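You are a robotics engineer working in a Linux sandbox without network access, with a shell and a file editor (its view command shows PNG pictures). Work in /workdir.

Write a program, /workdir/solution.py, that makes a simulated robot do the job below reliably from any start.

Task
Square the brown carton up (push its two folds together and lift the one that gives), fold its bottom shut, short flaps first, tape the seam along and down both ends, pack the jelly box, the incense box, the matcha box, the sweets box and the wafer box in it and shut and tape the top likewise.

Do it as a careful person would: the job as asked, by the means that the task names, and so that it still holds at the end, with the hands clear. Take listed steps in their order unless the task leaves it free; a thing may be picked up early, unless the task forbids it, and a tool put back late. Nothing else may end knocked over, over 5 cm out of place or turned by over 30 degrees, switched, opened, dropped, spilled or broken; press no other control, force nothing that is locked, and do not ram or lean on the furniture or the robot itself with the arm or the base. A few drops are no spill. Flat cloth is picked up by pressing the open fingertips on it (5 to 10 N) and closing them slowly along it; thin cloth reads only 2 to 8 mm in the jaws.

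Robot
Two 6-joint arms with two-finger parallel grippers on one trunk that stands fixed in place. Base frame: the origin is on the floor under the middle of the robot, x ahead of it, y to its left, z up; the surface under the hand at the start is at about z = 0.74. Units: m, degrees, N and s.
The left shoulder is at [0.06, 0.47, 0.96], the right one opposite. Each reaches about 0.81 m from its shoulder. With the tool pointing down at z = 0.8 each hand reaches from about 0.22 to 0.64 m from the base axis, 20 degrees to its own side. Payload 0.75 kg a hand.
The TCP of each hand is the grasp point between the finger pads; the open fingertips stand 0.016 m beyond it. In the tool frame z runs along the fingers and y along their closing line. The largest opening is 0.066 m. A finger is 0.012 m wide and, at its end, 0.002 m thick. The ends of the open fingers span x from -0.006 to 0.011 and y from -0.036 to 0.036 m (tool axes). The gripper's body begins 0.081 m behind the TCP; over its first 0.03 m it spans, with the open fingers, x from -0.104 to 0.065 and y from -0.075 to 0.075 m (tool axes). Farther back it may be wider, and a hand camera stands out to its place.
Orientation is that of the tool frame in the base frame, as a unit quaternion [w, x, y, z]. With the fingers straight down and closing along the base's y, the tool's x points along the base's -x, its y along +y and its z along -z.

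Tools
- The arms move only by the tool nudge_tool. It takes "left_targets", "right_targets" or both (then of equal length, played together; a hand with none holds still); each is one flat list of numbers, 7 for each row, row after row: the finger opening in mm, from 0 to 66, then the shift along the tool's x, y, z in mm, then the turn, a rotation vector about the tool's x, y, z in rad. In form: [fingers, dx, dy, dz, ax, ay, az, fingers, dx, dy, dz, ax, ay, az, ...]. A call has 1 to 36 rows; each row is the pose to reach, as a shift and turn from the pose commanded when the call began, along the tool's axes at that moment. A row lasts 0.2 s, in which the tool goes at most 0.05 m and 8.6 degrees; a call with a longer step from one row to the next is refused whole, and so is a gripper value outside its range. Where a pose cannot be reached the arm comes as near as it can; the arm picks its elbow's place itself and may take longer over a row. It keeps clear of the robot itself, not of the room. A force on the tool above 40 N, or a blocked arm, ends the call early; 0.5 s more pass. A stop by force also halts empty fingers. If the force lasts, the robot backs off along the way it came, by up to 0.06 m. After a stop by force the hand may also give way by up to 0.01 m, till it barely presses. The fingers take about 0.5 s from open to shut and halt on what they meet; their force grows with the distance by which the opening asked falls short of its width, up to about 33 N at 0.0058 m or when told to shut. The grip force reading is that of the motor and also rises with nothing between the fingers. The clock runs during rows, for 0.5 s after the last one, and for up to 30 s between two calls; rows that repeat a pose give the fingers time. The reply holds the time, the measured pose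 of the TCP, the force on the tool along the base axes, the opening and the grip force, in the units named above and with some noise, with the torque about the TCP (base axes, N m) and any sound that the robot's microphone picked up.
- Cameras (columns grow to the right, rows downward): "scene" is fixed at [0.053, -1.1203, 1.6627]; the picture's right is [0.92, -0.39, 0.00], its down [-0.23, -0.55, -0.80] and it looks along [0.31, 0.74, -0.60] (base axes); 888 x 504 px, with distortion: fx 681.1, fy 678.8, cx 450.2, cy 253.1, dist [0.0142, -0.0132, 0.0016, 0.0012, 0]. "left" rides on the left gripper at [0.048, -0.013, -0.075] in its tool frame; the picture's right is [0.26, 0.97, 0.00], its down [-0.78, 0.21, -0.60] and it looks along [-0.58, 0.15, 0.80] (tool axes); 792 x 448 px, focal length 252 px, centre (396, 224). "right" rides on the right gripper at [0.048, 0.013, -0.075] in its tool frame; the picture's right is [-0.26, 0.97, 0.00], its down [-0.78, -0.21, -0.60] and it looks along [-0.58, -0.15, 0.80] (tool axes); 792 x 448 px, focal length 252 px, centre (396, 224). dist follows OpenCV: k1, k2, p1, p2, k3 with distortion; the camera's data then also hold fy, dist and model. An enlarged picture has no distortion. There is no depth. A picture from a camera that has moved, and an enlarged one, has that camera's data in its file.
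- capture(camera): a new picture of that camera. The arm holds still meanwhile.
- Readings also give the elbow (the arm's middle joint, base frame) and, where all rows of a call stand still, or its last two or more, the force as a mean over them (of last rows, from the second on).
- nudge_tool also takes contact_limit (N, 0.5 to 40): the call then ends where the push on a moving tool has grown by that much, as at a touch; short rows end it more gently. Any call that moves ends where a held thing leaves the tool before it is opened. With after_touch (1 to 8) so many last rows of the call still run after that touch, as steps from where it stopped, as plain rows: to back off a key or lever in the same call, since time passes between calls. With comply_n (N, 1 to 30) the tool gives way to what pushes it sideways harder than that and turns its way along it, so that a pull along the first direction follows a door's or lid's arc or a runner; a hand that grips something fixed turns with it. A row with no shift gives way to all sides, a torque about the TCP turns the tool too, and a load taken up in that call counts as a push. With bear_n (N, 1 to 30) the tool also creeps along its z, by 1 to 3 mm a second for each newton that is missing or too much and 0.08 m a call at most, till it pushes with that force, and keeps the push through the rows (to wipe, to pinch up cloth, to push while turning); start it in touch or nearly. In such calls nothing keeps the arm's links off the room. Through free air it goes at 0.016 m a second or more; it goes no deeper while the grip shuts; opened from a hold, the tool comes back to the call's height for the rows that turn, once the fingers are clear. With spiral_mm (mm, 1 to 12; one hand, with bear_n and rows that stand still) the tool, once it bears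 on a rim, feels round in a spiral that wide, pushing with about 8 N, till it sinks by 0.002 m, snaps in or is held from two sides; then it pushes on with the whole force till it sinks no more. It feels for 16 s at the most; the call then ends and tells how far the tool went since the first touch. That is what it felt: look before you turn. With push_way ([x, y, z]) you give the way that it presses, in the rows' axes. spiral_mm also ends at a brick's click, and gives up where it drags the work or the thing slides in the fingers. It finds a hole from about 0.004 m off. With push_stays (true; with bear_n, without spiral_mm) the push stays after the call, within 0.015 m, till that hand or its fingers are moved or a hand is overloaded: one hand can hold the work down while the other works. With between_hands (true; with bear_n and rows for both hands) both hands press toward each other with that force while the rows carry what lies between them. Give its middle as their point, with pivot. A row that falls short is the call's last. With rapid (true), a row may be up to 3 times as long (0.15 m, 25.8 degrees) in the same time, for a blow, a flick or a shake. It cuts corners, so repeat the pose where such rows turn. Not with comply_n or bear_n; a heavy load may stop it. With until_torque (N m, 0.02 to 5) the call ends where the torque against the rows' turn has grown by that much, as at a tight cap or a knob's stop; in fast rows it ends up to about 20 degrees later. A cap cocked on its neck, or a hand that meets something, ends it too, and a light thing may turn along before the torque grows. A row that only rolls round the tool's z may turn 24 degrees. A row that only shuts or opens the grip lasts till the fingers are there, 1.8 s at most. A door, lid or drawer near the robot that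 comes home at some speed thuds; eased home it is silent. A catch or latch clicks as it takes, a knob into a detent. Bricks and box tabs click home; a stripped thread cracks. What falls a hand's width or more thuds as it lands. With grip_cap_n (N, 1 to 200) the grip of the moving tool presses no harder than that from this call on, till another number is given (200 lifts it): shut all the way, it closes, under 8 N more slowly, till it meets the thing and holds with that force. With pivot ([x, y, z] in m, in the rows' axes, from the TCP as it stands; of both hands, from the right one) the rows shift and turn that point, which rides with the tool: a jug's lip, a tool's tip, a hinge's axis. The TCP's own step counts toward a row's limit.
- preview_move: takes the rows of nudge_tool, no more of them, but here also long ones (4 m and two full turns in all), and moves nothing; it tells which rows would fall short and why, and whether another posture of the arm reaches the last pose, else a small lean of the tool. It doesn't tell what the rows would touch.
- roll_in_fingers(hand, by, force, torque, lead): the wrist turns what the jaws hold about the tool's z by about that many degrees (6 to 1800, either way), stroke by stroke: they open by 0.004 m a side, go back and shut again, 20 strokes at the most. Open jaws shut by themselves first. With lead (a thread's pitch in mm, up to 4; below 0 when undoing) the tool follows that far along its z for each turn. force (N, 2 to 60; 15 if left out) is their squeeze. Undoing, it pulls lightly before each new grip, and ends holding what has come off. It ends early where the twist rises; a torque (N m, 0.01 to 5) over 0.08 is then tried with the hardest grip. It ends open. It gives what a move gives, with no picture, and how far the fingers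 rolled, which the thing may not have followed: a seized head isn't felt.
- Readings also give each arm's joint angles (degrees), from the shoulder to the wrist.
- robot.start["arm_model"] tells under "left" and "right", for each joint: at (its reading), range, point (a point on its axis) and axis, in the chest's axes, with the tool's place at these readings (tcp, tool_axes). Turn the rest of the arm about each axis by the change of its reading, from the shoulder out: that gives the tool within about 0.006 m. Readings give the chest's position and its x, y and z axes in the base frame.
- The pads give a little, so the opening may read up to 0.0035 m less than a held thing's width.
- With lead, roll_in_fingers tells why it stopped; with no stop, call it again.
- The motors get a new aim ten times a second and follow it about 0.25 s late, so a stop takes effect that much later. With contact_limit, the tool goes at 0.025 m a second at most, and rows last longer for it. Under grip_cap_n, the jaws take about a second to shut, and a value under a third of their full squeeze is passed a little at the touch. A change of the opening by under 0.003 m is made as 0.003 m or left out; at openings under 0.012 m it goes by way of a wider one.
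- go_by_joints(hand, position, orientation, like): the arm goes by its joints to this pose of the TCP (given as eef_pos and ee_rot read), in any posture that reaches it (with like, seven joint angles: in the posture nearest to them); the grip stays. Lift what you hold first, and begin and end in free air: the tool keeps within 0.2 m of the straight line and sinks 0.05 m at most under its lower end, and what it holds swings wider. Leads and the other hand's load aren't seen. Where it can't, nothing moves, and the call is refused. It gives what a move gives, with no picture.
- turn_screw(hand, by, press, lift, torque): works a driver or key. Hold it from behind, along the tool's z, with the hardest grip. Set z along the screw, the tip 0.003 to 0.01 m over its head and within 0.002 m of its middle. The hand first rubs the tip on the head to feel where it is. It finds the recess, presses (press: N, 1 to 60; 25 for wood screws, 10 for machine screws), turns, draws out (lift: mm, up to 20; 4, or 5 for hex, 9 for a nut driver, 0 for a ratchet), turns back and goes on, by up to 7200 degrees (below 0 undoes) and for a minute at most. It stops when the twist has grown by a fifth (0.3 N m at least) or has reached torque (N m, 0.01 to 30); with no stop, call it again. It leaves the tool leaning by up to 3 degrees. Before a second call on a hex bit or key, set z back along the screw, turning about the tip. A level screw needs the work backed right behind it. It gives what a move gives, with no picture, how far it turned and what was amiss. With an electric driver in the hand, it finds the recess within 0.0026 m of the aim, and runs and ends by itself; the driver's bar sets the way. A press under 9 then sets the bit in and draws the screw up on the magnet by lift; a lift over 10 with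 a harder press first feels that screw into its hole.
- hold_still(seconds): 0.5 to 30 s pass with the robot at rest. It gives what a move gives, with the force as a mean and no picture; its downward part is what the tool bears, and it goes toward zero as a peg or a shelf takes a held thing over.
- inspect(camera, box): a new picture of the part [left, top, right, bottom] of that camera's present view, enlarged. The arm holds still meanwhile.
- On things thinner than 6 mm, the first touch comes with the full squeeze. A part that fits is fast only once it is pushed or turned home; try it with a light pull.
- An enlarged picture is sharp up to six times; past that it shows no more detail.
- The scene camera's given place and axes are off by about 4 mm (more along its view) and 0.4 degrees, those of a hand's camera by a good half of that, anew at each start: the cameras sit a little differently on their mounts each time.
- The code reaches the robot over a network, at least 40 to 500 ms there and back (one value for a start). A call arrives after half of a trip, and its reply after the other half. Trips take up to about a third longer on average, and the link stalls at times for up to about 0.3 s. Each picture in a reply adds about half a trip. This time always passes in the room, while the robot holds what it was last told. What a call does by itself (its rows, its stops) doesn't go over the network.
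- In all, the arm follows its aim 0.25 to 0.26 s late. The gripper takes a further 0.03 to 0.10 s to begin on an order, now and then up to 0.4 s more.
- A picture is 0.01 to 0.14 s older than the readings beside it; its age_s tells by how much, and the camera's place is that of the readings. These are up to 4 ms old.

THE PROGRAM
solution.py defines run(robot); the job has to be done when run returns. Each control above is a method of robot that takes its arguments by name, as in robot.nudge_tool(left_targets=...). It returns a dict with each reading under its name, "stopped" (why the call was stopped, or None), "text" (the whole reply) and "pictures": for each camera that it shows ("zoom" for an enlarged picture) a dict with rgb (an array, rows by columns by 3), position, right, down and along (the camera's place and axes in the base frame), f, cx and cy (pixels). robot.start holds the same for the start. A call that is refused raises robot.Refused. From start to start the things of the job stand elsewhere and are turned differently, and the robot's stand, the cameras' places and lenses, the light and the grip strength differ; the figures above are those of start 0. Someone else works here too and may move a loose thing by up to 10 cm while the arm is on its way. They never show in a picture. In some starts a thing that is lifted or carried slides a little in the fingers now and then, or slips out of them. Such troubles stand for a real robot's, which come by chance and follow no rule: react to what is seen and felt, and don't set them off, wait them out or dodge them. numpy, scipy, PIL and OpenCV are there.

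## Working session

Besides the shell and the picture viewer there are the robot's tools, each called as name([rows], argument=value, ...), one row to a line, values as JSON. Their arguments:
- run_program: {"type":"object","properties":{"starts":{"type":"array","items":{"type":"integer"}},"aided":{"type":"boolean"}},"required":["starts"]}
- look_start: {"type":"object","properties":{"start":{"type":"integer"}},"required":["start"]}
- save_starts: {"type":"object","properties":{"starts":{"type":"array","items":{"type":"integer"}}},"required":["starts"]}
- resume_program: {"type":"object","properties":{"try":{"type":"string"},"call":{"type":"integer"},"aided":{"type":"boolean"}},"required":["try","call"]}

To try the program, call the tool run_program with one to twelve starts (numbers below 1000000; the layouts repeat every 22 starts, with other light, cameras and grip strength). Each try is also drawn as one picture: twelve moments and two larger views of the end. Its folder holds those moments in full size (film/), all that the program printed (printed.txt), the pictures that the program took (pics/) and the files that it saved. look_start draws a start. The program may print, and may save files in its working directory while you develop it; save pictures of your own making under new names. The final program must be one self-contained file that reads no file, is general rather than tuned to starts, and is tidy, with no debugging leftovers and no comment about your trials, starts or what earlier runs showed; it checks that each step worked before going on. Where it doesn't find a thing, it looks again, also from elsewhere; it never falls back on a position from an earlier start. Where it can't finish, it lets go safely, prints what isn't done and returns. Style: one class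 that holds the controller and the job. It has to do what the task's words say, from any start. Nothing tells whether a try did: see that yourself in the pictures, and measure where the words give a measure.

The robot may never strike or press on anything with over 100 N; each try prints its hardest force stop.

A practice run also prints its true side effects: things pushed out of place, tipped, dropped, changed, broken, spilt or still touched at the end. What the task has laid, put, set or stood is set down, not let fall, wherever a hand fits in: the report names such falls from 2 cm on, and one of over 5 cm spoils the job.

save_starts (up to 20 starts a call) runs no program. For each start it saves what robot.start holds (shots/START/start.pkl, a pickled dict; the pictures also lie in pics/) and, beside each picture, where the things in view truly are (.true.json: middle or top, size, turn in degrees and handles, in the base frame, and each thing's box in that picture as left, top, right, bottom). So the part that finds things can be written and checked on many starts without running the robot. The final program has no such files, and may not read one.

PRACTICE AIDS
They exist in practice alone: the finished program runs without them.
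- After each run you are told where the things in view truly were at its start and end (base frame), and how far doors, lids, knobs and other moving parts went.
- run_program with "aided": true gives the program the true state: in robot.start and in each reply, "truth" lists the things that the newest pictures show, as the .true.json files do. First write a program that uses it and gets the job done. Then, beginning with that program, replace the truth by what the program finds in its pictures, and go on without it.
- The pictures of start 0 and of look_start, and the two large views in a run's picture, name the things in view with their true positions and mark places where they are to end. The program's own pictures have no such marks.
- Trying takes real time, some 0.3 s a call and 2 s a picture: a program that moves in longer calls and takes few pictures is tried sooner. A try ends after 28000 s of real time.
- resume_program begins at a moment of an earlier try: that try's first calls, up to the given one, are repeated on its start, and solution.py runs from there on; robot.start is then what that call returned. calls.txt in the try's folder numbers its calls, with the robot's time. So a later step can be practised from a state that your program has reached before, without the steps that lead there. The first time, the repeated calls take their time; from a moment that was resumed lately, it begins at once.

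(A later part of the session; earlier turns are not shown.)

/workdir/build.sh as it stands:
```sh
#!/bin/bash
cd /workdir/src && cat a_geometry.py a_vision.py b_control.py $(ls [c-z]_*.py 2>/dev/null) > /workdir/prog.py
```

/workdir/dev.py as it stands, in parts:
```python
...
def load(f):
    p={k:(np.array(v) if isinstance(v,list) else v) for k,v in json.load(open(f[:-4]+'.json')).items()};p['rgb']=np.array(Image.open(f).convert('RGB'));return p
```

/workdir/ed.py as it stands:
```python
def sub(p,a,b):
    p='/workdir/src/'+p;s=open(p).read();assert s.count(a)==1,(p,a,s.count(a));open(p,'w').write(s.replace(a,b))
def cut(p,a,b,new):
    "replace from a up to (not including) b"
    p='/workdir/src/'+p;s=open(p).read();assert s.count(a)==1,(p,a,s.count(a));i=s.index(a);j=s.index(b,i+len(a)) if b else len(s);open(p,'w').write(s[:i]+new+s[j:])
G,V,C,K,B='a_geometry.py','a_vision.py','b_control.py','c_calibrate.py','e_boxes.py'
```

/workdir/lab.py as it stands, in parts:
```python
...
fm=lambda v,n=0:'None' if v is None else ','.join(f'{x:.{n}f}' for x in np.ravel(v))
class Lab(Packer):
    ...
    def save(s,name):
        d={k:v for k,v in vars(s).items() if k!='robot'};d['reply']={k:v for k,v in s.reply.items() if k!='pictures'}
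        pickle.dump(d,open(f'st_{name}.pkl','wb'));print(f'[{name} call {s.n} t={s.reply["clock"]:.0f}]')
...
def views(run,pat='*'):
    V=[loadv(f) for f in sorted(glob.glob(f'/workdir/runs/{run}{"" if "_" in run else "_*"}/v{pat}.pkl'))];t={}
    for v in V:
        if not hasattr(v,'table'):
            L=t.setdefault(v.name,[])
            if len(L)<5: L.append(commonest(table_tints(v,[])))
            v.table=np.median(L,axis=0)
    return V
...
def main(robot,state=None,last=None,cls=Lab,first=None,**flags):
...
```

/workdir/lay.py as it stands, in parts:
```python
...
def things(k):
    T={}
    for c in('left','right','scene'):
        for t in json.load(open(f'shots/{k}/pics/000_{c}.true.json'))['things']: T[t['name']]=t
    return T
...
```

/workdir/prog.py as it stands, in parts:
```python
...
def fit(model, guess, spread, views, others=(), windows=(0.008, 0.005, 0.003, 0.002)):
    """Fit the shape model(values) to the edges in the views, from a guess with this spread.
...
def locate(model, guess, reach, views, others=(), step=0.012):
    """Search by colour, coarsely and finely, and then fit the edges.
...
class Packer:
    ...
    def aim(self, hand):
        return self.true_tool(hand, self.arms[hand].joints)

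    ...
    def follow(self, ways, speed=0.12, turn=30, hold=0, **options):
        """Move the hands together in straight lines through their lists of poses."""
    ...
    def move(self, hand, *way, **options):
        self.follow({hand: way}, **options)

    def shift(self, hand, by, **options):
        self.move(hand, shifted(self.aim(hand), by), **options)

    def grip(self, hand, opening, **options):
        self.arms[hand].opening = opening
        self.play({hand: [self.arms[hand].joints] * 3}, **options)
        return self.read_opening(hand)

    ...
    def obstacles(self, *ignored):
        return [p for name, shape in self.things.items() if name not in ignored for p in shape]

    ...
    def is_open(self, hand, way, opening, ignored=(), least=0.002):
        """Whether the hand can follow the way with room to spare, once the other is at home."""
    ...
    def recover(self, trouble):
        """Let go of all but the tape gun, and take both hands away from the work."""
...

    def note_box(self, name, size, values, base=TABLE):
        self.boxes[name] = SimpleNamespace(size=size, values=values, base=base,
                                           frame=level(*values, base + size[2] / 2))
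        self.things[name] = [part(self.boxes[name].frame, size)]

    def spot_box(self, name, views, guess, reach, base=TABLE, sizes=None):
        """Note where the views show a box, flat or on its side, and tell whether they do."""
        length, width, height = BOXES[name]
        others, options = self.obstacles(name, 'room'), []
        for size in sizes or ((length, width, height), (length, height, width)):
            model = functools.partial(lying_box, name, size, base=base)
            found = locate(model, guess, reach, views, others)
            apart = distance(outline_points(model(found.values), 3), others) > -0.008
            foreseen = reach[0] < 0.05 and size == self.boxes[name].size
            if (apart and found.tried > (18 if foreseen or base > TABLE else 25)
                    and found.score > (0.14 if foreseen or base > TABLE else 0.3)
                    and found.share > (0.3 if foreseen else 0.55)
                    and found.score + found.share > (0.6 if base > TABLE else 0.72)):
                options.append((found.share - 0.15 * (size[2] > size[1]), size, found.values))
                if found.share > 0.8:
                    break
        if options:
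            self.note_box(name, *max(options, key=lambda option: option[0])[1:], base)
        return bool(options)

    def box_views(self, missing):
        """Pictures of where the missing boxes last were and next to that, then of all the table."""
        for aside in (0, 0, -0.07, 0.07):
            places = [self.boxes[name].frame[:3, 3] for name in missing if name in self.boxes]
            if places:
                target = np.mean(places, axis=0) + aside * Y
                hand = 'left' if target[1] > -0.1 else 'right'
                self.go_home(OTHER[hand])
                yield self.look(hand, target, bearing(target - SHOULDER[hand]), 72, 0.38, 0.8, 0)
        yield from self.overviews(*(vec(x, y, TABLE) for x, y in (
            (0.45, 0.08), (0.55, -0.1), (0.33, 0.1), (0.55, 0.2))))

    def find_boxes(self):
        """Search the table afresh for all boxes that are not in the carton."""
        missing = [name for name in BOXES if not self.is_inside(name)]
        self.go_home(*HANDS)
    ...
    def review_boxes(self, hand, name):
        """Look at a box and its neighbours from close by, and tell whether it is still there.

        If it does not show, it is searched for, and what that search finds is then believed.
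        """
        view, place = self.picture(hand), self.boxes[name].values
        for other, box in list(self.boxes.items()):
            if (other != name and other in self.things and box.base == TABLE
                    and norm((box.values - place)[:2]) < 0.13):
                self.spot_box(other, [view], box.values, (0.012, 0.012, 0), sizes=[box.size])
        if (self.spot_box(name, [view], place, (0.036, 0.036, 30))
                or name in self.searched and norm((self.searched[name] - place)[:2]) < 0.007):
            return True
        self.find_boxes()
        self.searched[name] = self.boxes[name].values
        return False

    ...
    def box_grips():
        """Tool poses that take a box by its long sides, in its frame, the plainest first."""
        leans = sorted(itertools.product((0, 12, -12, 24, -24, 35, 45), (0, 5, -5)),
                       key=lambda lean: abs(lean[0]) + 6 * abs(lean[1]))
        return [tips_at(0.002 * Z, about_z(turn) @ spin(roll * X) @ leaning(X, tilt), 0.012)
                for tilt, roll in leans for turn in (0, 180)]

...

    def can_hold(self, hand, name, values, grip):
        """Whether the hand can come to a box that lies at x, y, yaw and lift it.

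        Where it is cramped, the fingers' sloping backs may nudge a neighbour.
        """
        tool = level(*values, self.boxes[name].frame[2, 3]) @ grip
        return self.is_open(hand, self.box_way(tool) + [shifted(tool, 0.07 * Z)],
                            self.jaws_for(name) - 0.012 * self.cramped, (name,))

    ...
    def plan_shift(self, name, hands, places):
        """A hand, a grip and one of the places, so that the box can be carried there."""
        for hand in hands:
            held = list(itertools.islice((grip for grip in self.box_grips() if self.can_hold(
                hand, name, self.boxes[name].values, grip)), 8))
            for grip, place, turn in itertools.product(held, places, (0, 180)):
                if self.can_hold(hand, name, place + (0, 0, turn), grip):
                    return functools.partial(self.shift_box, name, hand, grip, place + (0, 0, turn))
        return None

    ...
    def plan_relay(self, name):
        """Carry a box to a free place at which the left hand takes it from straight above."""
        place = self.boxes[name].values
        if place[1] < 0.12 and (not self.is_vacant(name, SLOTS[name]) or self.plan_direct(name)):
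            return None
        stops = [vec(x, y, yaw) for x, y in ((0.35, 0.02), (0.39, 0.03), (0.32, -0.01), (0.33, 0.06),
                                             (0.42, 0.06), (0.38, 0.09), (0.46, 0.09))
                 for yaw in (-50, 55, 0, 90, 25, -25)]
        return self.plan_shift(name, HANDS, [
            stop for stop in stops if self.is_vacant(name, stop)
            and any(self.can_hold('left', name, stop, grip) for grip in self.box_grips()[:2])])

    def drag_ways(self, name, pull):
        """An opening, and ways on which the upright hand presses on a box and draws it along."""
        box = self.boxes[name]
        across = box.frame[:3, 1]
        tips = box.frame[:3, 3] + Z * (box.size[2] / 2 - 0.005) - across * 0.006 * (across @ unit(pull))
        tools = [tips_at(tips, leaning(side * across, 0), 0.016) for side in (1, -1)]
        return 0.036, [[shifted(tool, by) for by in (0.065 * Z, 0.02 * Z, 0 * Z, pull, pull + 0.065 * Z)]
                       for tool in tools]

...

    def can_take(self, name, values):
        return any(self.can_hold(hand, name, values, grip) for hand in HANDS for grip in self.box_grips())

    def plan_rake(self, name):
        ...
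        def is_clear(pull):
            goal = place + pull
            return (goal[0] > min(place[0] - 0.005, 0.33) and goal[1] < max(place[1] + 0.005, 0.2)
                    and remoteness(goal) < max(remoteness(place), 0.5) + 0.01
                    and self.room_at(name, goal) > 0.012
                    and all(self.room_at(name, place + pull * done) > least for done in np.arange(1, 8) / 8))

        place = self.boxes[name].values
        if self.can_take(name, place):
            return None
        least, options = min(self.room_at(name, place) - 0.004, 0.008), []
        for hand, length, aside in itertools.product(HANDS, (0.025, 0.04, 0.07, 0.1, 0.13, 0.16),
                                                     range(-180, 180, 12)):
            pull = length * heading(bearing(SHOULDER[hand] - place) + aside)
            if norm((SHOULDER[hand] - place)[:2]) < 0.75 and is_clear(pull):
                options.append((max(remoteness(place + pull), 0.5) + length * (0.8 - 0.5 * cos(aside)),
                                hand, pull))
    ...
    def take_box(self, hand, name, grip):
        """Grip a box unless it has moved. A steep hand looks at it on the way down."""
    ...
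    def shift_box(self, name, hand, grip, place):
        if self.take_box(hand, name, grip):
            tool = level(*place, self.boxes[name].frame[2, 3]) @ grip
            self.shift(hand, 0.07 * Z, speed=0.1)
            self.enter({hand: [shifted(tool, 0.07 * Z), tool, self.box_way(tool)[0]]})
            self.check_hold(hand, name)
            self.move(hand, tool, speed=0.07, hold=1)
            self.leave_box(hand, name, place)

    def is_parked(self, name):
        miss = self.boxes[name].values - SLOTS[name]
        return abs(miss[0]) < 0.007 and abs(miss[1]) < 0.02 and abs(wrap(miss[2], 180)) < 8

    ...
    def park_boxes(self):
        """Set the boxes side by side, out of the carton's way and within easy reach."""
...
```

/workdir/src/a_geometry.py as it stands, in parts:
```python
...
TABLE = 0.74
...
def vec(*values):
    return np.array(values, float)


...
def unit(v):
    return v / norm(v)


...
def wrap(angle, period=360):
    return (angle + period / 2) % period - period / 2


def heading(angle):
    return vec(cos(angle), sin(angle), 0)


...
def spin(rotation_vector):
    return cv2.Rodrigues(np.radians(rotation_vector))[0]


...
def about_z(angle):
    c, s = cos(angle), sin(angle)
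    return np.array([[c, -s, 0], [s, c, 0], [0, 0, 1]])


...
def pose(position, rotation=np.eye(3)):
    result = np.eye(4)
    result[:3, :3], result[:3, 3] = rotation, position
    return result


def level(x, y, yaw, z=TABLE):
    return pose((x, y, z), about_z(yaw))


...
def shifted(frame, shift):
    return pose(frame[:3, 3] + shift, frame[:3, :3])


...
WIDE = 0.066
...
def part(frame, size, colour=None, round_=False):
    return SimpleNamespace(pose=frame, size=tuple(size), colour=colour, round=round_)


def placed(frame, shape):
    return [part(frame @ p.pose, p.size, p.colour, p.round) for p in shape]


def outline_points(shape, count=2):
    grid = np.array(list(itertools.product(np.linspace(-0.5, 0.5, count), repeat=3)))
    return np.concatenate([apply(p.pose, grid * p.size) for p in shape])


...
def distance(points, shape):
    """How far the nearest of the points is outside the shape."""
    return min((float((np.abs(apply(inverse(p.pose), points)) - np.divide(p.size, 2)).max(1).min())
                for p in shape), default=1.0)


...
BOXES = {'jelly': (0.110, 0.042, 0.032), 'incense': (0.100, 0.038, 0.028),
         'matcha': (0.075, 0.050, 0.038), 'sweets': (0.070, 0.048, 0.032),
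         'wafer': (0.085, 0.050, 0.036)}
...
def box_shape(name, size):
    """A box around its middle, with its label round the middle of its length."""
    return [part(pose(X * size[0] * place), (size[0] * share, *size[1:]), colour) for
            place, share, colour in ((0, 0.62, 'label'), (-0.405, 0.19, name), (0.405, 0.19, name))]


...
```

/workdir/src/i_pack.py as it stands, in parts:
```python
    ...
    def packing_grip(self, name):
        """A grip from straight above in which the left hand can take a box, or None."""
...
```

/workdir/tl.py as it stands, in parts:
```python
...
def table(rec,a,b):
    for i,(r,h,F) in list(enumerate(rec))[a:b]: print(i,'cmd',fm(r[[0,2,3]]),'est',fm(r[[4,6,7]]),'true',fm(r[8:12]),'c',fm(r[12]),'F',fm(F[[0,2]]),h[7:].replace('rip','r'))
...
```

```bash
cd /workdir
python lint.py; cp prog.py cand_115.py; grep -n "^def \|^[A-Z_]* = " src/a_vision.py | cut -c1-140; grep -n "def locate" -A62 src/a_vision.py; grep -n "def lying_box" -A22 src/a_geometry.py
```

```text
lines 2712 over100 64 over110 []
6:COLOURS = {'carton': (0.095, 0.02, 0.055, 0.25), 'label': (0.11, -0.37, 0.15, 0.2),
13:def camera_frame(shot):
17:def pixels(view, local):
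26:def project(view, points):
30:def sample(image, places):
39:def develop(view, hulls):
54:def table_tints(view, shape):
61:def commonest(tints):
66:def likeness(tints, colours):
72:def rim(size, round_):
87:def rims(shape):
95:def hidden(eyes, points, shape):
108:def seen_rims(view, shape, others):
120:def colour_scores(view, shape, others, motions, margin):
140:def trace_lines(view):
161:def board_scores(view, boards, covers, motions, margin):
186:def line_scores(view, shape, others, motions=np.eye(4)[None], margin=0):
190:def loose_scores(view, shape, others, motions, margin):
197:def search(model, guess, reach, step, views, others=(), scoring=colour_scores):
214:def match_edges(view, shape, others, window):
240:def misses(match, points):
244:def fit(model, guess, spread, views, others=(), windows=(0.008, 0.005, 0.003, 0.002)):
267:def locate(model, guess, reach, views, others=(), step=0.012):
280:def match_lying(expected, reach, corners, views, others):
304:def tape_contrasts(views, carton, points):
311:def tape_share(views, carton):
320:def match_standing(height, expected, reach, views, others):
267:def locate(model, guess, reach, views, others=(), step=0.012):
268-    """Search by colour, coarsely and finely, and then fit the edges.
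269-
270-    What the others hide at the guess tells nothing about places far from it.
271-    """
272-    turn = math.degrees(step / norm(vec(*envelope(np.eye(4), model(0 * guess)).size[:2]))) * 2
273-    _, guess = search(model, guess, reach, (step, step, turn), views, others if reach[0] < 0.05 else ())
274-    score, guess = search(model, guess, (step, step, turn), (0.003, 0.003, turn / 4), views, others)
275-    found = fit(model, guess, (0.004, 0.004, 4), views, others, (0.005, 0.003, 0.002))
276-    found.score = score
277-    return found
278-
279-
280-def match_lying(expected, reach, corners, views, others):
281-    """The lying carton, which is within reach of the expected one and has about one of these
282-    corner angles."""
283-    options = []
284-    for corner in corners:
285-        _, guess = search(lying_carton, vec(*expected[:3], corner), reach, (0.012, 0.012, 5), views, others)
286-        options.append(search(lying_carton, guess, (0.012, 0.012, 5), (0.004, 0.004, 1.6), views, others))
287-    score, guess = max(options, key=lambda option: option[0])
288-    if guess[3] > FLAT:
289-        views = [trace_lines(view) for view in views]
290-        options = []
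291-        for corner in np.arange(max(guess[3] - 15, 5), guess[3] + 16, 2):
292-            slide = heading(guess[2]) * WIDTH * (cos(guess[3]) - cos(corner)) / 2
293-            options.append(search(lying_carton, vec(*guess[:3] + slide, corner), (0.016, 0.016, 3),
294-                                  (0.002, 0.002, 1.5), views, others, line_scores))
295-        guess = max(options, key=lambda option: option[0])[1]
296-        found = fit(lying_carton, guess, (0.003, 0.003, 1.5, 2), views, others, (0.004, 0.003, 0.002))
297-    else:
298-        found = fit(lying_carton, guess, (0.008, 0.008, 3, 0.01), views, others,
299-                    (0.012, 0.008, 0.005, 0.003, 0.002))
300-    found.score = score
301-    return found
302-
303-
304-def tape_contrasts(views, carton, points):
305-    """For each view, how much warmer the carton is at these points than on both sides of them."""
306-    warmths = [[sample(view.tint, project(view, apply(carton, points + aside * Y)))[:, 1]
307-                for aside in (0, -0.05, 0.05)] for view in views]
308-    return np.array([middle - np.fmax(near, far) for middle, near, far in warmths])
309-
310-
311-def tape_share(views, carton):
312-    """On how much of the seam the views show tape."""
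313-    seam = np.array([(along, across, LONG_HINGE + 0.005) for along in np.linspace(-0.095, 0.095, 12)
314-                     for across in (-0.005, 0.005)])
315-    contrasts = tape_contrasts(views, carton, seam)
316-    seen = contrasts[np.isfinite(contrasts)]
317-    return np.mean(seen > 0.3) if len(seen) >= len(seam) else 0.0
318-
319-
320-def match_standing(height, expected, reach, views, others):
321-    """The score in the poorest view and the values of the standing carton, which is within
322-    reach of the expected ones."""
323-    model = functools.partial(standing_carton, height)
324-
325-    def any_flaps(values):
326-        shapes = [model(np.r_[values[:4], flaps]) for flaps in FLAP_STATES]
327-        return shapes[0][:4] + shapes[0][8:] + [p for shape in shapes for p in shape[4:8]]
328-
329-    def score(shape, rest):
355:def lying_box(name, size, values, base=TABLE):
356-    return placed(level(*values, base + size[2] / 2), box_shape(name, size))
357-
358-
359-# The tape gun around the middle of its handle: x toward its nose, y toward its roll.
360-GUN_HEIGHT = 0.029
361-GUN_TURNING_PLACE = vec(0.44, -0.58, TABLE + GUN_HEIGHT)
362-ROLLER = vec(0.235, -0.034, 0)
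363-GUN = [part(pose((0.001, 0, 0)), (0.122, 0.02, 0.029), 'red'),
364-       part(pose((0.1296, 0.026, 0)), (0.107, 0.107, 0.05), 'tape', True),
365-       part(pose((0.1296, 0.026, 0)), (0.071, 0.071, 0.051), 'red', True)]
366-GUN_GRIP = pose((0.035, 0, -0.004), axes(X * cos(44) - Z * sin(44), Z))
367-GUN_IN_HAND = vec(-0.016, 0, -0.032, 37.5)
368-GUN_NOSE = [part(pose((0.2, -0.025, 0)), (0.095, 0.045, 0.056))]
369-
370-
371-# Where the roller is sent, in mm along the seam and above it, and how far the gun's nose dips.
372-# The path lies inside the carton by as much as the arm has to give to press the tape on.
373-TAPE_PATH = {
374-    'approach': ((150, 35, 75), (135, -50, 85)),
375-    'start': ((125, -50, 85), (87, -50, 85), (87, -30, 85)),
376-    'first end': ((87, -5, 85), (90, 5, 85), (98, 13, 85), (100, 23, 83), (92, 16, 81), (88, 2, 79),
377-                  (30, -2, 72)),
```

```bash
cd /workdir && sed -n 1,140p src/a_vision.py | sed -n '6,12p;36,52p;64,139p'; sed -n 195,266p src/a_vision.py; grep -n "def box_shape" -A12 src/a_geometry.py; grep -n "'room'" src/*.py | cut -c1-170
```

```text
COLOURS = {'carton': (0.095, 0.02, 0.055, 0.25), 'label': (0.11, -0.37, 0.15, 0.2),
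           'jelly': (1.0, -0.25, 0.33, 0.3), 'incense': (0.23, -1.1, 0.3, 0.42),
           'matcha': (-0.68, -0.35, 0.33, 0.3), 'sweets': (0.56, -0.16, 0.2, 0.25),
           'wafer': (-0.43, 0.7, 0.22, 0.33), 'red': (0.95, 0.65, 0.4, 0.38),
           'tape': (-0.12, 0.67, 0.17, 0.3)}


        places.shape[:-1] + image.shape[2:])


def develop(view, hulls):
    """Add the picture's logarithm and its tint (hue, warmth), blanked where hulls cover it."""
    mask = np.zeros(view.rgb.shape[:2], np.uint8)
    for hull in hulls:
        local = apply(inverse(view.pose), hull)
        local = local[local[:, 2] > 0.008]
        if len(local) > 2:
            corners = np.clip(pixels(view, local), -5000, 5000).astype(np.int32)
            cv2.fillConvexPoly(mask, cv2.convexHull(corners), 1)
    view.log = np.log(view.rgb.astype(np.float32) + 6)
    view.log[cv2.dilate(mask, np.ones((9, 9), np.uint8)) > 0] = math.nan
    view.tint = cv2.GaussianBlur(view.log, (0, 0), 1.0) @ np.float32([[1, 1], [-1.9, 0], [0.9, -1]])
    return view



def likeness(tints, colours):
    """How well each tint, taken against the table's, goes with a row from COLOURS."""
    return np.exp(-0.5 * (((tints - colours[..., :2]) / colours[..., 2:]) ** 2).sum(-1) ** 2)


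@functools.lru_cache(None)
def rim(size, round_):
    """Rows of a point on the rim of a face, the way out of the face there and its normal."""
    half, rows = np.divide(size, 2), []
    if round_:
        return np.array([(heading(angle) * half + Z * half, heading(angle), Z)
                         for angle in range(0, 360, 10)])
    for a, b, c in itertools.permutations(range(3)):
        if min(size[b], size[c]) > 0.01:
            normal, out, along = np.eye(3)[[a, b, c]]
            spots = np.linspace(0.004 - half[c], half[c] - 0.004, int(size[c] / 0.008) + 1)
            rows += [((i * normal + k * out) * half + along * spot, k * out, i * normal)
                     for i in (1, -1) for k in (1, -1) for spot in spots]
    return np.array(rows)


def rims(shape):
    """The rim points of all the parts, with their ways out and their normals."""
    rows = [rim(tuple(np.round(p.size, 4)), p.round) @ p.pose[:3, :3].T for p in shape]
    points = np.concatenate([row[:, 0] + p.pose[:3, 3] for row, p in zip(rows, shape)])
    rows = np.concatenate(rows)
    return points, rows[:, 1], rows[:, 2]


def hidden(eyes, points, shape):
    """Which of the points a part of the shape hides from the eye."""
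    covered = np.zeros(len(points), bool)
    for p in shape:
        back, half = inverse(p.pose), np.multiply(p.size, (0.37, 0.37, 0.5) if p.round else 0.5)
        start = apply(back, eyes)
        ray = apply(back, points) - start + 1e-12
        a, b = (-half - start) / ray, (half - start) / ray
        near, far = np.minimum(a, b).max(1), np.maximum(a, b).min(1)
        covered |= (near < far) & (near < 1) & (far > 0)
    return covered


def seen_rims(view, shape, others):
    """The numbers of the rim points that show as an edge in the view."""
    points, outs, normals = rims(shape)
    eye = view.pose[:3, 3]
    sight = eye - points
    chosen = np.flatnonzero((sight * normals).sum(1) > 0.2 * np.linalg.norm(sight, axis=1))
    points, outs, normals = points[chosen], outs[chosen], normals[chosen]
    beyond = points + 0.002 * outs - 0.0015 * normals
    return chosen[~hidden(eye, points - 0.001 * outs + 0.0005 * normals, shape + others)
                  & ~hidden(beyond + 1e-5, beyond, shape)]


def colour_scores(view, shape, others, motions, margin):
    """For each motion of the shape, how well the picture has its colours and only inside of it."""
    chosen = seen_rims(view, shape, others)
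    chosen = chosen[::len(chosen) // 160 + 1]
    points, outs, _ = (rows[chosen] for rows in rims(shape))
    colours = np.concatenate([[COLOURS[p.colour]] * len(rims([p])[0]) for p in shape])[chosen]
    eye, outside = view.pose[:3, 3], points + margin * outs
    free = ~hidden(eye, 3 * outside - 2 * eye, shape)
    points = np.r_[points - min(margin, 0.007) * outs, outside[free]].astype(np.float32)
    colours = np.r_[colours, colours[free]].astype(np.float32)
    signs = np.r_[np.ones(len(free)), -np.ones(free.sum())] / max(len(free), 1)
    scores = []
    for some in np.array_split((inverse(view.pose) @ motions).astype(np.float32),
                               len(motions) // 1000 + 1):
        local = points @ some[:, :3, :3].transpose(0, 2, 1) + some[:, None, :3, 3]
        like = likeness(sample(view.tint, pixels(view, local)) - view.table, colours)
        scores.append(np.nan_to_num(like - 0.3 * (signs > 0)) @ signs)
    return np.concatenate(scores)




def search(model, guess, reach, step, views, others=(), scoring=colour_scores):
    """The best score on a grid of x, y and yaw, the first three of the model's values."""
    xs, ys, yaws = (guess[k] + step[k] * np.arange(-(reach[k] // step[k]), reach[k] // step[k] + 1)
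                    for k in range(3))
    places = np.array(list(itertools.product(xs, ys)))
    motions = np.tile(np.eye(4), (len(places), 1, 1))
    motions[:, :2, 3] = places - guess[:2]
    best = (-math.inf, guess)
    for yaw in yaws:
        shape = model(vec(*guess[:2], yaw, *guess[3:]))
        scores = sum(scoring(view, shape, list(others), motions, max(0.004, 0.7 * step[0]))
                     for view in views)
        if scores.max() > best[0]:
            best = (scores.max(), vec(*places[scores.argmax()], yaw, *guess[3:]))
    return best


def match_edges(view, shape, others, window):
    """For the rim points in view, the first clear edge that a path out of the face crosses."""
    chosen = seen_rims(view, shape, others)
    points, outs, normals = (rows[chosen] for rows in rims(shape))
    places = project(view, points)
    along = project(view, points + 1e-3 * np.cross(normals, outs)) - places
    along /= np.linalg.norm(along, axis=1, keepdims=True) + 1e-9
    across = along[:, ::-1] * (1, -1)
    across *= np.sign(((project(view, points + 1e-3 * outs) - places) * across).sum(1))[:, None]
    scale = view.focal[0] / norm(shape[0].pose[:3, 3] - view.pose[:3, 3])
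    half = max(window * scale, 2.0) + 1
    track = np.arange(-half, half + 0.01, 0.5)
    line = places[:, None] + across[:, None] * track[:, None]
    profile = sum(sample(view.log, line + k * along[:, None]) for k in (-1.5, 0, 1.5)) / 3
    clear = np.isfinite(profile).all((1, 2))
    slope = 2 * np.linalg.norm(
        gaussian_filter1d(np.nan_to_num(profile), 1.0, axis=1, order=1, mode='nearest'), axis=2)
    before, here, after = slope[:, :-2], slope[:, 1:-1], slope[:, 2:]
    peaks = (here > before) & (here >= after) & (here > np.maximum(0.05, 0.3 * slope.max(1))[:, None])
    found = np.flatnonzero(clear & peaks.any(1))
    at = found, peaks[found].argmax(1)
    step = track[at[1] + 1] + 0.25 * (before - after)[at] / (before - 2 * here + after)[at]
    return SimpleNamespace(view=view, chosen=chosen[found], across=across[found], scale=scale,
                           places=places[found] + across[found] * step[:, None], tried=clear.sum())


def misses(match, points):
    return ((project(match.view, points[match.chosen]) - match.places) * match.across).sum(1)


def fit(model, guess, spread, views, others=(), windows=(0.008, 0.005, 0.003, 0.002)):
    """Fit the shape model(values) to the edges in the views, from a guess with this spread.

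    Gives the values, their information matrix, and how many rim points were looked at and
    what share of these lie on an edge.
    """
    guess, spread = np.array(guess, float), np.array(spread, float)
    scaled = np.zeros(len(guess))
    for window in windows:
        shape = model(guess + scaled * spread)
        matches = [match_edges(view, shape, list(others), window) for view in views]

        def residuals(trial):
            points = rims(model(guess + trial * spread))[0]
            return np.concatenate([misses(m, points) / max(window * m.scale / 5, 0.6)
                                   for m in matches] + [trial])
        solution = least_squares(residuals, scaled, loss='cauchy', max_nfev=12)
        scaled = solution.x
    tried, good = sum(m.tried for m in matches), (np.abs(solution.fun[:-len(guess)]) < 2).sum()
    return SimpleNamespace(values=guess + scaled * spread, tried=tried, share=good / max(tried, 1),
                           information=solution.jac.T @ solution.jac / np.outer(spread, spread))


349:def box_shape(name, size):
350-    """A box around its middle, with its label round the middle of its length."""
351-    return [part(pose(X * size[0] * place), (size[0] * share, *size[1:]), colour) for
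352-            place, share, colour in ((0, 0.62, 'label'), (-0.405, 0.19, name), (0.405, 0.19, name))]
353-
354-
355-def lying_box(name, size, values, base=TABLE):
356-    return placed(level(*values, base + size[2] / 2), box_shape(name, size))
357-
358-
359-# The tape gun around the middle of its handle: x toward its nose, y toward its roll.
360-GUN_HEIGHT = 0.029
361-GUN_TURNING_PLACE = vec(0.44, -0.58, TABLE + GUN_HEIGHT)
src/b_control.py:385:            self.tints[camera] = np.r_[self.tints[camera], table_tints(view, self.obstacles('room'))]
src/c_calibrate.py:104:        self.things = {'room': [part(level(0.5, -0.2, 0), (0.6, 1.4, 0.16)),
src/c_calibrate.py:126:        del self.things['room']
src/c_calibrate.py:131:        found = locate(lying_gun, guess, (reach, reach, turn), [view], self.obstacles('gun', 'room'))
src/c_calibrate.py:139:        others = self.obstacles('gun', 'room')
src/e_boxes.py:12:        others, options = self.obstacles(name, 'room'), []
```

```bash
cd /workdir && cat > /tmp/a.py <<'E'
import glob,re,pickle,os
import numpy as np
for f in sorted(glob.glob('runs/*/log.txt')):
    d=os.path.dirname(f);L=open(f).read()
    if int(d[5:8])<85: continue
    V=sorted(glob.glob(d+'/v*.pkl'));N=[int(os.path.basename(v)[1:5]) for v in V]
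    for m in re.finditer(r'!(\d+) stopped in row (\d+) \((\w+) hand\): the held thing left',L):
        n=int(m[1]);b=[v for v,k in zip(V,N) if k<n][-1:];a=[v for v,k in zip(V,N) if n<k<n+16][-1:]
        if not(a and b): continue
        A=pickle.load(open(a[0],'rb'))['truth'];B=pickle.load(open(b[0],'rb'))['truth']
        o=[]
        for k in A:
            if k.endswith('box') and k in B:
                dd=np.subtract(A[k]['centre'],B[k]['centre'])*1000
                if np.abs(dd).max()>2.5: o.append(f"{k[:3]}@{B[k]['centre'][1]:.2f} {dd.round().astype(int).tolist()} y{(A[k]['yaw']-B[k]['yaw']+90)%180-90:.0f} t{A[k]['tilt']}")
        print(d[5:],n,'r'+m[2],*o)
E
python - < /tmp/a.py | cut -c1-130; df -h . | tail -1
```

```text
110_start15 81 r12 mat@0.21 [-91, -9, 0] y68 t0
110_start15 420 r5 inc@0.21 [-14, 0, 0] y17 t0 waf@0.21 [-45, 20, 0] y19 t0
110_start17 119 r4 mat@-0.02 [-6, -10, 0] y0 t0
110_start19 618 r3 jel@0.21 [-26, 0, 0] y1 t0
110_start20 270 r4 mat@0.26 [-8, -1, 0] y-1 t0
111_start20 94 r15 swe@0.02 [-52, 92, 0] y0 t0
111_start27 78 r4 mat@0.09 [8, 23, 0] y8 t0
111_start27 100 r13 mat@0.11 [92, 35, 6] y50 t90
111_start27 689 r8
113_start201 124 r4 inc@-0.08 [4, -4, 0] y-4 t0
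113_start205 129 r4 inc@-0.03 [2, 5, 0] y1 t0
114_start209 472 r3 jel@0.21 [-7, 1, 0] y3 t0 mat@0.21 [-29, -4, 0] y2 t0
114_start209 1007 r4 inc@0.02 [3, 2, 0] y3 t0
114_start209 1203 r4 inc@0.21 [-8, 4, 0] y1 t0
114_start209 1576 r4 inc@0.02 [1, 3, 0] y0 t0
114_start209 1652 r4 inc@0.21 [-3, 5, 0] y0 t0
114_start209 1772 r4 inc@0.21 [-8, 3, 0] y0 t0
114_start209 2436 r4
114_start209 2834 r4 inc@0.02 [-3, 1, 0] y2 t0
114_start209 3141 r31 inc@0.21 [-137, -183, 0] y48 t0
114_start210 659 r8 jel@-0.16 [1, 7, 0] y2 t5 inc@-0.13 [0, 6, 0] y2 t7 mat@-0.20 [2, 8, 0] y2 t0 swe@-0.14 [1, 6, 0] y2 t5 waf@-0
/dev/vda        252G   15G   67G  18% /
```

```bash
cd /workdir && cp -r src src_115 && grep -n "spot_box\|note_box\|lying_box\|can_hold\|can_take\|find_boxes" src/*.py | grep -v "^src/e_boxes" | cut -c1-160; grep -n "^def level" -A4 src/a_geometry.py; grep -n "^def spin(" -A3 src/a_geometry.py; sed -n 335,348p src/a_geometry.py; sed -n 100,127p src/c_calibrate.py
```

```text
src/a_geometry.py:355:def lying_box(name, size, values, base=TABLE):
src/c_calibrate.py:125:        self.find_boxes()
src/i_pack.py:99:        if self.is_inside(name) and not self.spot_box(name, views, box.values, (0.036, 0.06, 30),
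src/i_pack.py:103:            any(self.spot_box(name, views, self.standing[:3], (0.06, 0.1, 90), FLOOR + lift)
src/i_pack.py:106:            self.find_boxes()
src/i_pack.py:116:        self.note_box(name, size, vec(*down[:2, 3], self.standing[2] + 90), FLOOR + lift)
src/i_pack.py:131:            if self.can_hold('left', name, box.values, grip):
src/i_pack.py:194:        self.note_box(name, size, self.boxes[name].values + (goal - along) * self.carton[:3, 0],
src/i_pack.py:214:                self.note_box(name, box.size, vec(*frame[:2, 3], bearing(frame[:, 0])), box.base)
99:def level(x, y, yaw, z=TABLE):
100-    return pose((x, y, z), about_z(yaw))
101-
102-
103-def inverse(frame):
63:def spin(rotation_vector):
64-    return cv2.Rodrigues(np.radians(rotation_vector))[0]
65-
66-
    return placed(level(*values[:3], height), carton_shape(values[3], (*values[4:], *lower)))


BOXES = {'jelly': (0.110, 0.042, 0.032), 'incense': (0.100, 0.038, 0.028),
         'matcha': (0.075, 0.050, 0.038), 'sweets': (0.070, 0.048, 0.032),
         'wafer': (0.085, 0.050, 0.036)}
SLOTS = {name: vec(0.298 + 0.068 * k, 0.21, 90)
         for k, name in enumerate(('sweets', 'jelly', 'matcha', 'incense', 'wafer'))}

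# How far along the carton each box ends up; the last one lies on the two before it.
PACKING = {'wafer': -0.085, 'matcha': 0.085, 'jelly': 0.027, 'incense': -0.027, 'sweets': 0}
FLOOR = TABLE + 0.0085


        return views

    def survey(self):
        """Find the flat carton, learn the arms' errors on it, and find the card."""
        self.things = {'room': [part(level(0.5, -0.2, 0), (0.6, 1.4, 0.16)),
                                part(level(0.81, -0.25, 0), (0.36, 1.0, 0.54))]}
        for view in self.overviews(vec(0.45, -0.3, TABLE), vec(0.45, -0.1, TABLE)):
            try:
                views = self.calibrate(self.find_flat([view]), 9)
                break
            except RuntimeError as trouble:
                self.recover(trouble)
        else:
            raise RuntimeError('the flat carton was not found')
        if view.name == 'scene':
            seen = fit(lying_carton, self.flats[-1], (0.01, 0.01, 1), [view],
                       windows=(0.016, 0.008, 0.005)).values
            self.scene_error = level(*self.flats[-1]) @ inverse(level(*seen))
        card = search(standing_card, vec(0.72, -0.25, 0), (0.12, 0.33, 18), (0.015, 0.03, 6), views)[1]
        score, card = search(standing_card, card, (0.015, 0.03, 6), (0.005, 0.006, 2), views)
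        if score > 0.5:
            self.things['card'] = standing_card(card)

    def find_things(self):
        self.find_gun()
        self.find_boxes()
        del self.things['room']
```

```bash
cd /workdir && cat > /tmp/a.py <<'E'
from ed import *
sub(G,'''def lying_box(name, size, values, base=TABLE):
    return placed(level(*values, base + size[2] / 2), box_shape(name, size))
''','''def box_frame(size, values, base=TABLE):
    """A box's middle from its x, y and yaw, and from its lean if the values go on with one."""
    roll, pitch, raised = values[3:] if len(values) > 3 else (0, 0, 0)
    rotation = about_z(values[2]) @ spin(vec(roll, pitch, 0))
    return pose((*values[:2], base + raised + np.abs(rotation[2]) @ size / 2), rotation)


def lying_box(name, size, values, base=TABLE):
    return placed(box_frame(size, values, base), box_shape(name, size))
''')
sub(G,'''# How far along the carton each box ends up;''','''# How a box may lean that has fallen on others: its roll, its pitch and its height off the table.
LEANS = ((33, 0, 0), (-33, 0, 0), (0, 22, 0), (0, -22, 0), (0, 0, 0.033), (0, 90, 0))

# How far along the carton each box ends up;''')
sub(V,"found = fit(model, guess, (0.004, 0.004, 4), views, others, (0.005, 0.003, 0.002))\n    found.score = score\n    return found\n\n\ndef match_lying","found = fit(model, guess, (0.004, 0.004, 4, 8, 6, 0.002)[:len(guess)], views, others,\n                (0.005, 0.003, 0.002))\n    found.score = score\n    return found\n\n\ndef match_lying")
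cut(B,'    def note_box(','    def box_views(','''    def note_box(self, name, size, values, base=TABLE):
        leans = len(values) > 3 and (np.abs(values[3:]) > (12, 9, 0.015)).any()
        values = values if leans else values[:3]
        self.boxes[name] = SimpleNamespace(size=size, values=values[:3], lean=values[3:], base=base,
                                           frame=box_frame(size, values, base))
        self.things[name] = [part(self.boxes[name].frame, size)]

    def box_fits(self, name, views, guess, reach, base, sizes):
        """Fits of a box to the views. In a wide search for a lost box, leaning ones follow."""
        def fitted(size, values, within):
            return size, locate(functools.partial(lying_box, name, size, base=base), values, within,
                                views, self.obstacles(name, 'room'))

        fits = []
        for size in sizes:
            fits.append(fitted(size, guess, reach))
            yield fits[-1]
        if reach[0] > 0.2 and name in self.boxes:
            place = max((found for _, found in fits), key=lambda found: found.score).values
            for lean, size in itertools.product(LEANS, sizes):
                yield fitted(size, vec(*place, *lean), (0.025, 0.025, 90))

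    def spot_box(self, name, views, guess, reach, base=TABLE, sizes=None):
        """Note where the views show a box, flat or on its side, and tell whether they do."""
        length, width, height = BOXES[name]
        sizes, options = sizes or ((length, width, height), (length, height, width)), []
        for size, found in self.box_fits(name, views, guess, reach, base, sizes):
            apart = distance(outline_points(lying_box(name, size, found.values, base), 3),
                             self.obstacles(name, 'room')) > -0.008
            foreseen = reach[0] < 0.05 and size == self.boxes[name].size
            doubt = 0.12 * (len(found.values) > len(guess))
            if (apart and found.tried > (18 if foreseen or base > TABLE else 25)
                    and found.score > (0.14 if foreseen or base > TABLE else 0.3)
                    and found.share - doubt > (0.3 if foreseen else 0.55)
                    and found.score + found.share > (0.6 if base > TABLE else 0.72)):
                options.append((found.share - doubt - 0.15 * (size[2] > size[1]), size, found.values))
                if found.share - doubt > 0.8:
                    break
        if options:
            self.note_box(name, *max(options, key=lambda option: option[0])[1:], base)
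        return bool(options)

''')
sub(B,'''self.spot_box(other, [view], box.values, (0.012, 0.012, 0), sizes=[box.size])
        if (self.spot_box(name, [view], place, (0.036, 0.036, 30))''','''self.spot_box(other, [view], np.r_[box.values, box.lean], (0.012, 0.012, 0),
                              sizes=[box.size])
        if (self.spot_box(name, [view], np.r_[place, self.boxes[name].lean], (0.036, 0.036, 30))''')
cut(B,'    def can_hold(','        return self.is_open(hand, self.box_way','''    def lying_at(self, name, values):
        """A box's frame if it lay level at x, y, yaw, or else its frame as it lies."""
        box = self.boxes[name]
        return box.frame if values is None else box_frame(box.size, values)

    def can_hold(self, hand, name, grip, values=None):
        """Whether the hand can come to a box, where it lies or at x, y, yaw, and lift it.

        Where it is cramped, the fingers' sloping backs may nudge a neighbour.
        """
        tool = self.lying_at(name, values) @ grip
''')
sub(B,'''            held = list(itertools.islice((grip for grip in self.box_grips() if self.can_hold(
                hand, name, self.boxes[name].values, grip)), 8))''','''            held = list(itertools.islice((grip for grip in self.box_grips()
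                                          if self.can_hold(hand, name, grip)), 8))''')
sub(B,"self.can_hold(hand, name, place + (0, 0, turn), grip)","self.can_hold(hand, name, grip, place + (0, 0, turn))")
sub(B,"self.can_hold('left', name, stop, grip)","self.can_hold('left', name, grip, stop)")
sub(B,'''    def can_take(self, name, values):
        return any(self.can_hold(hand, name, values, grip) for''','''    def can_take(self, name, values=None):
        return any(self.can_hold(hand, name, grip, values) for''')
sub(B,"if self.can_take(name, place):","if self.can_take(name):")
sub(B,"tool = level(*place, self.boxes[name].frame[2, 3]) @ grip","tool = self.lying_at(name, place) @ grip")
sub(B,"return abs(miss[0]) < 0.007 and abs(miss[1]) < 0.02 and abs(wrap(miss[2], 180)) < 8","return (abs(miss[0]) < 0.007 and abs(miss[1]) < 0.02 and abs(wrap(miss[2], 180)) < 8\n                and not self.boxes[name].lean.size)")
sub(B,"tips = box.frame[:3, 3] + Z * (box.size[2] / 2 - 0.005) - across * 0.006 * (across @ unit(pull))","top = 1 / (2 * np.abs(box.frame[2, :3]) / box.size).max()\n        tips = box.frame[:3, 3] + Z * (top - 0.005) - across * 0.006 * (across @ unit(pull))")
sub(B,"across = box.frame[:3, 1]\n","across = heading(box.values[2] + 90)\n")
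sub('i_pack.py',"self.can_hold('left', name, box.values, grip)","self.can_hold('left', name, grip)")
E
python - < /tmp/a.py && ./build.sh && python lint.py && grep -n "def vec" -A3 src/a_geometry.py && grep -n "locate(" src/*.py | cut -c1-150
cat > solution.py <<'E'
import sys;sys.path.insert(0,'/workdir')
from lab import *
def show(s): return ' | '.join(f"{n[0]} true {fm(vec(*t['centre'])*1000)} y{t['yaw']:.0f} t{t['tilt']} est {fm(s.boxes[n].frame[:3,3]*1000)} y{s.boxes[n].values[2]:.0f} {fm(s.boxes[n].lean*(1,1,1000)) if s.boxes[n].lean.size else ''}{' side'*(s.boxes[n].size!=BOXES[n])}" for n in BOXES for t in [s.T[n+' box']] if t['tilt']>3 or t['centre'][2]>.762 or not s.is_parked(n))
class L(Lab):
    def drops(s):
        R=np.random.default_rng(int(abs(s.robot.start['left_joint angles'][0]*10)+abs(s.robot.start['right_joint angles'][0]*1000)))
        for k in range(5):
            n=['jelly','matcha','incense'][R.integers(3)]
            d=vec(R.choice((-1,1))*R.uniform(.033,.06),R.uniform(-.03,.015),0);yaw=R.choice((0,0,12,-35))
            print('== drop',k,n,fm(d*1000),yaw)
            try:
                g=s.packing_grip(n)
                if g is None or not s.take_box('left',n,g): continue
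                s.shift('left',.046*Z,speed=.1);T=shifted(s.aim('left'),d);T[:3,:3]=about_z(yaw)@T[:3,:3];s.move('left',T,hold=1)
                s.arms['left'].load=[];s.grip('left',WIDE,grip_cap_n=200);s.shift('left',.05*Z)
            except RuntimeError as e: s.recover(e)
            try: s.find_boxes()
            except RuntimeError as e: print('NOT FOUND',e)
            print('  ',show(s));s.save(f'drop{k}')
            try: s.park_boxes()
            except RuntimeError as e: print('FAILED',e,show(s));return
            print('== restored',s.n,show(s))
    def stages(s): return super().stages()+[('drops',s.drops)]
def run(robot):
    main(robot,last='parked',cls=L)
E
cat > /tmp/a.py <<'E'
from lab import *
V=views('114_start209','0487*');s=Lab(None,'114_start209:over')
for n,b in list(s.boxes.items()): s.note_box(n,b.size,b.values)
for n in BOXES: s.things.pop(n)
for n in BOXES:
    t=time.time();print(n,s.spot_box(n,V,vec(.48,0,0),(.28,.42,90)),s.boxes[n].values,s.boxes[n].lean,round(time.time()-t,1))
E
python - < /tmp/a.py
```

```text
lines 2748 over100 64 over110 []
27:def vec(*values):
28-    return np.array(values, float)
29-
30-
src/a_vision.py:267:def locate(model, guess, reach, views, others=(), step=0.012):
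src/c_calibrate.py:131:        found = locate(lying_gun, guess, (reach, reach, turn), [view], self.obstacles('gun', 'room'))
src/c_calibrate.py:140:        found = locate(standing_gun, guess, (0.22, 0.22, 180), [view], others)
src/c_calibrate.py:145:        found, rival = (locate(model, found.values, (0.024, 0.024, 180), views, others)
src/e_boxes.py:14:            return size, locate(functools.partial(lying_box, name, size, base=base), values, within,
jelly True [ 0.3596  0.2118 92.2729] [] 0.6
incense True [  0.5027   0.2118 -89.7549] [] 2.0
matcha True [ 0.417   0.2078 92.7927] [-29.3002  -0.0178  -0.0151] 1.7
sweets True [ 0.2995  0.2099 90.4079] [] 0.4
wafer False [ 0.5727  0.2092 90.807 ] [] 2.0
```

```bash
cd /workdir && cat > /tmp/c.py <<'E'
from ed import *
sub(V,"(0.004, 0.004, 4, 8, 6, 0.002)[:len(guess)]","(0.004, 0.004, 4, 6, 5, 1e-5)[:len(guess)]")
E
python - < /tmp/c.py; ./build.sh; cat >> /tmp/a.py <<'E'
s.things.pop('matcha')
for size,f in s.box_fits('matcha',V,vec(.48,0,0),(.28,.42,90),TABLE,[BOXES['matcha'],(.075,.038,.05)]): print(size,f.values,f.tried,round(f.share,2),round(f.score,2))
E
python - < /tmp/a.py
```

```text
jelly True [ 0.3596  0.2118 92.2729] [] 0.6
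incense True [  0.5027   0.2118 -89.7549] [] 2.0
matcha True [ 0.4061  0.2086 92.4546] [] 1.7
sweets True [ 0.2995  0.2099 90.4079] [] 0.4
wafer False [ 0.5727  0.2092 90.807 ] [] 2.2
(0.075, 0.05, 0.038) [ 0.4061  0.2086 92.4546] 46 0.74 0.65
(0.075, 0.038, 0.05) [ 0.4085  0.2101 95.4822] 60 0.47 0.48
(0.075, 0.05, 0.038) [ 0.4028  0.2098 89.2095 34.1113  0.2535 -0.    ] 53 0.55 0.58
(0.075, 0.038, 0.05) [ 0.4001  0.2101 92.9328 32.1687 -0.0288 -0.    ] 50 0.62 0.51
(0.075, 0.05, 0.038) [  0.4136   0.2119  93.0342 -38.7012  -2.8845  -0.    ] 48 0.79 0.4
(0.075, 0.038, 0.05) [  0.4004   0.2163  94.9454 -13.2633  -9.3526  -0.    ] 54 0.65 0.43
(0.075, 0.05, 0.038) [ 0.4058  0.2095 93.0511 -1.1643 -1.7637 -0.    ] 46 0.78 0.52
(0.075, 0.038, 0.05) [ 0.3996  0.2068 81.222   5.7642 22.7859 -0.    ] 52 0.54 0.39
(0.075, 0.05, 0.038) [  0.4032   0.2124  95.396   -4.7238 -24.9847  -0.    ] 58 0.64 0.34
(0.075, 0.038, 0.05) [  0.398    0.2193 104.667    9.7909 -21.8967  -0.    ] 75 0.48 0.31
(0.075, 0.05, 0.038) [  0.3911   0.2204 101.6989  -0.0251  -5.4203   0.033 ] 88 0.45 0.3
(0.075, 0.038, 0.05) [ 0.3932  0.2112 90.9707 -2.5633  4.909   0.033 ] 64 0.52 0.3
(0.075, 0.05, 0.038) [  0.3832   0.2355 106.9527  18.533   83.5188  -0.    ] 63 0.56 0.07
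(0.075, 0.038, 0.05) [ 0.389   0.2151 96.5405 -0.766  76.8074 -0.    ] 67 0.49 0.09
```

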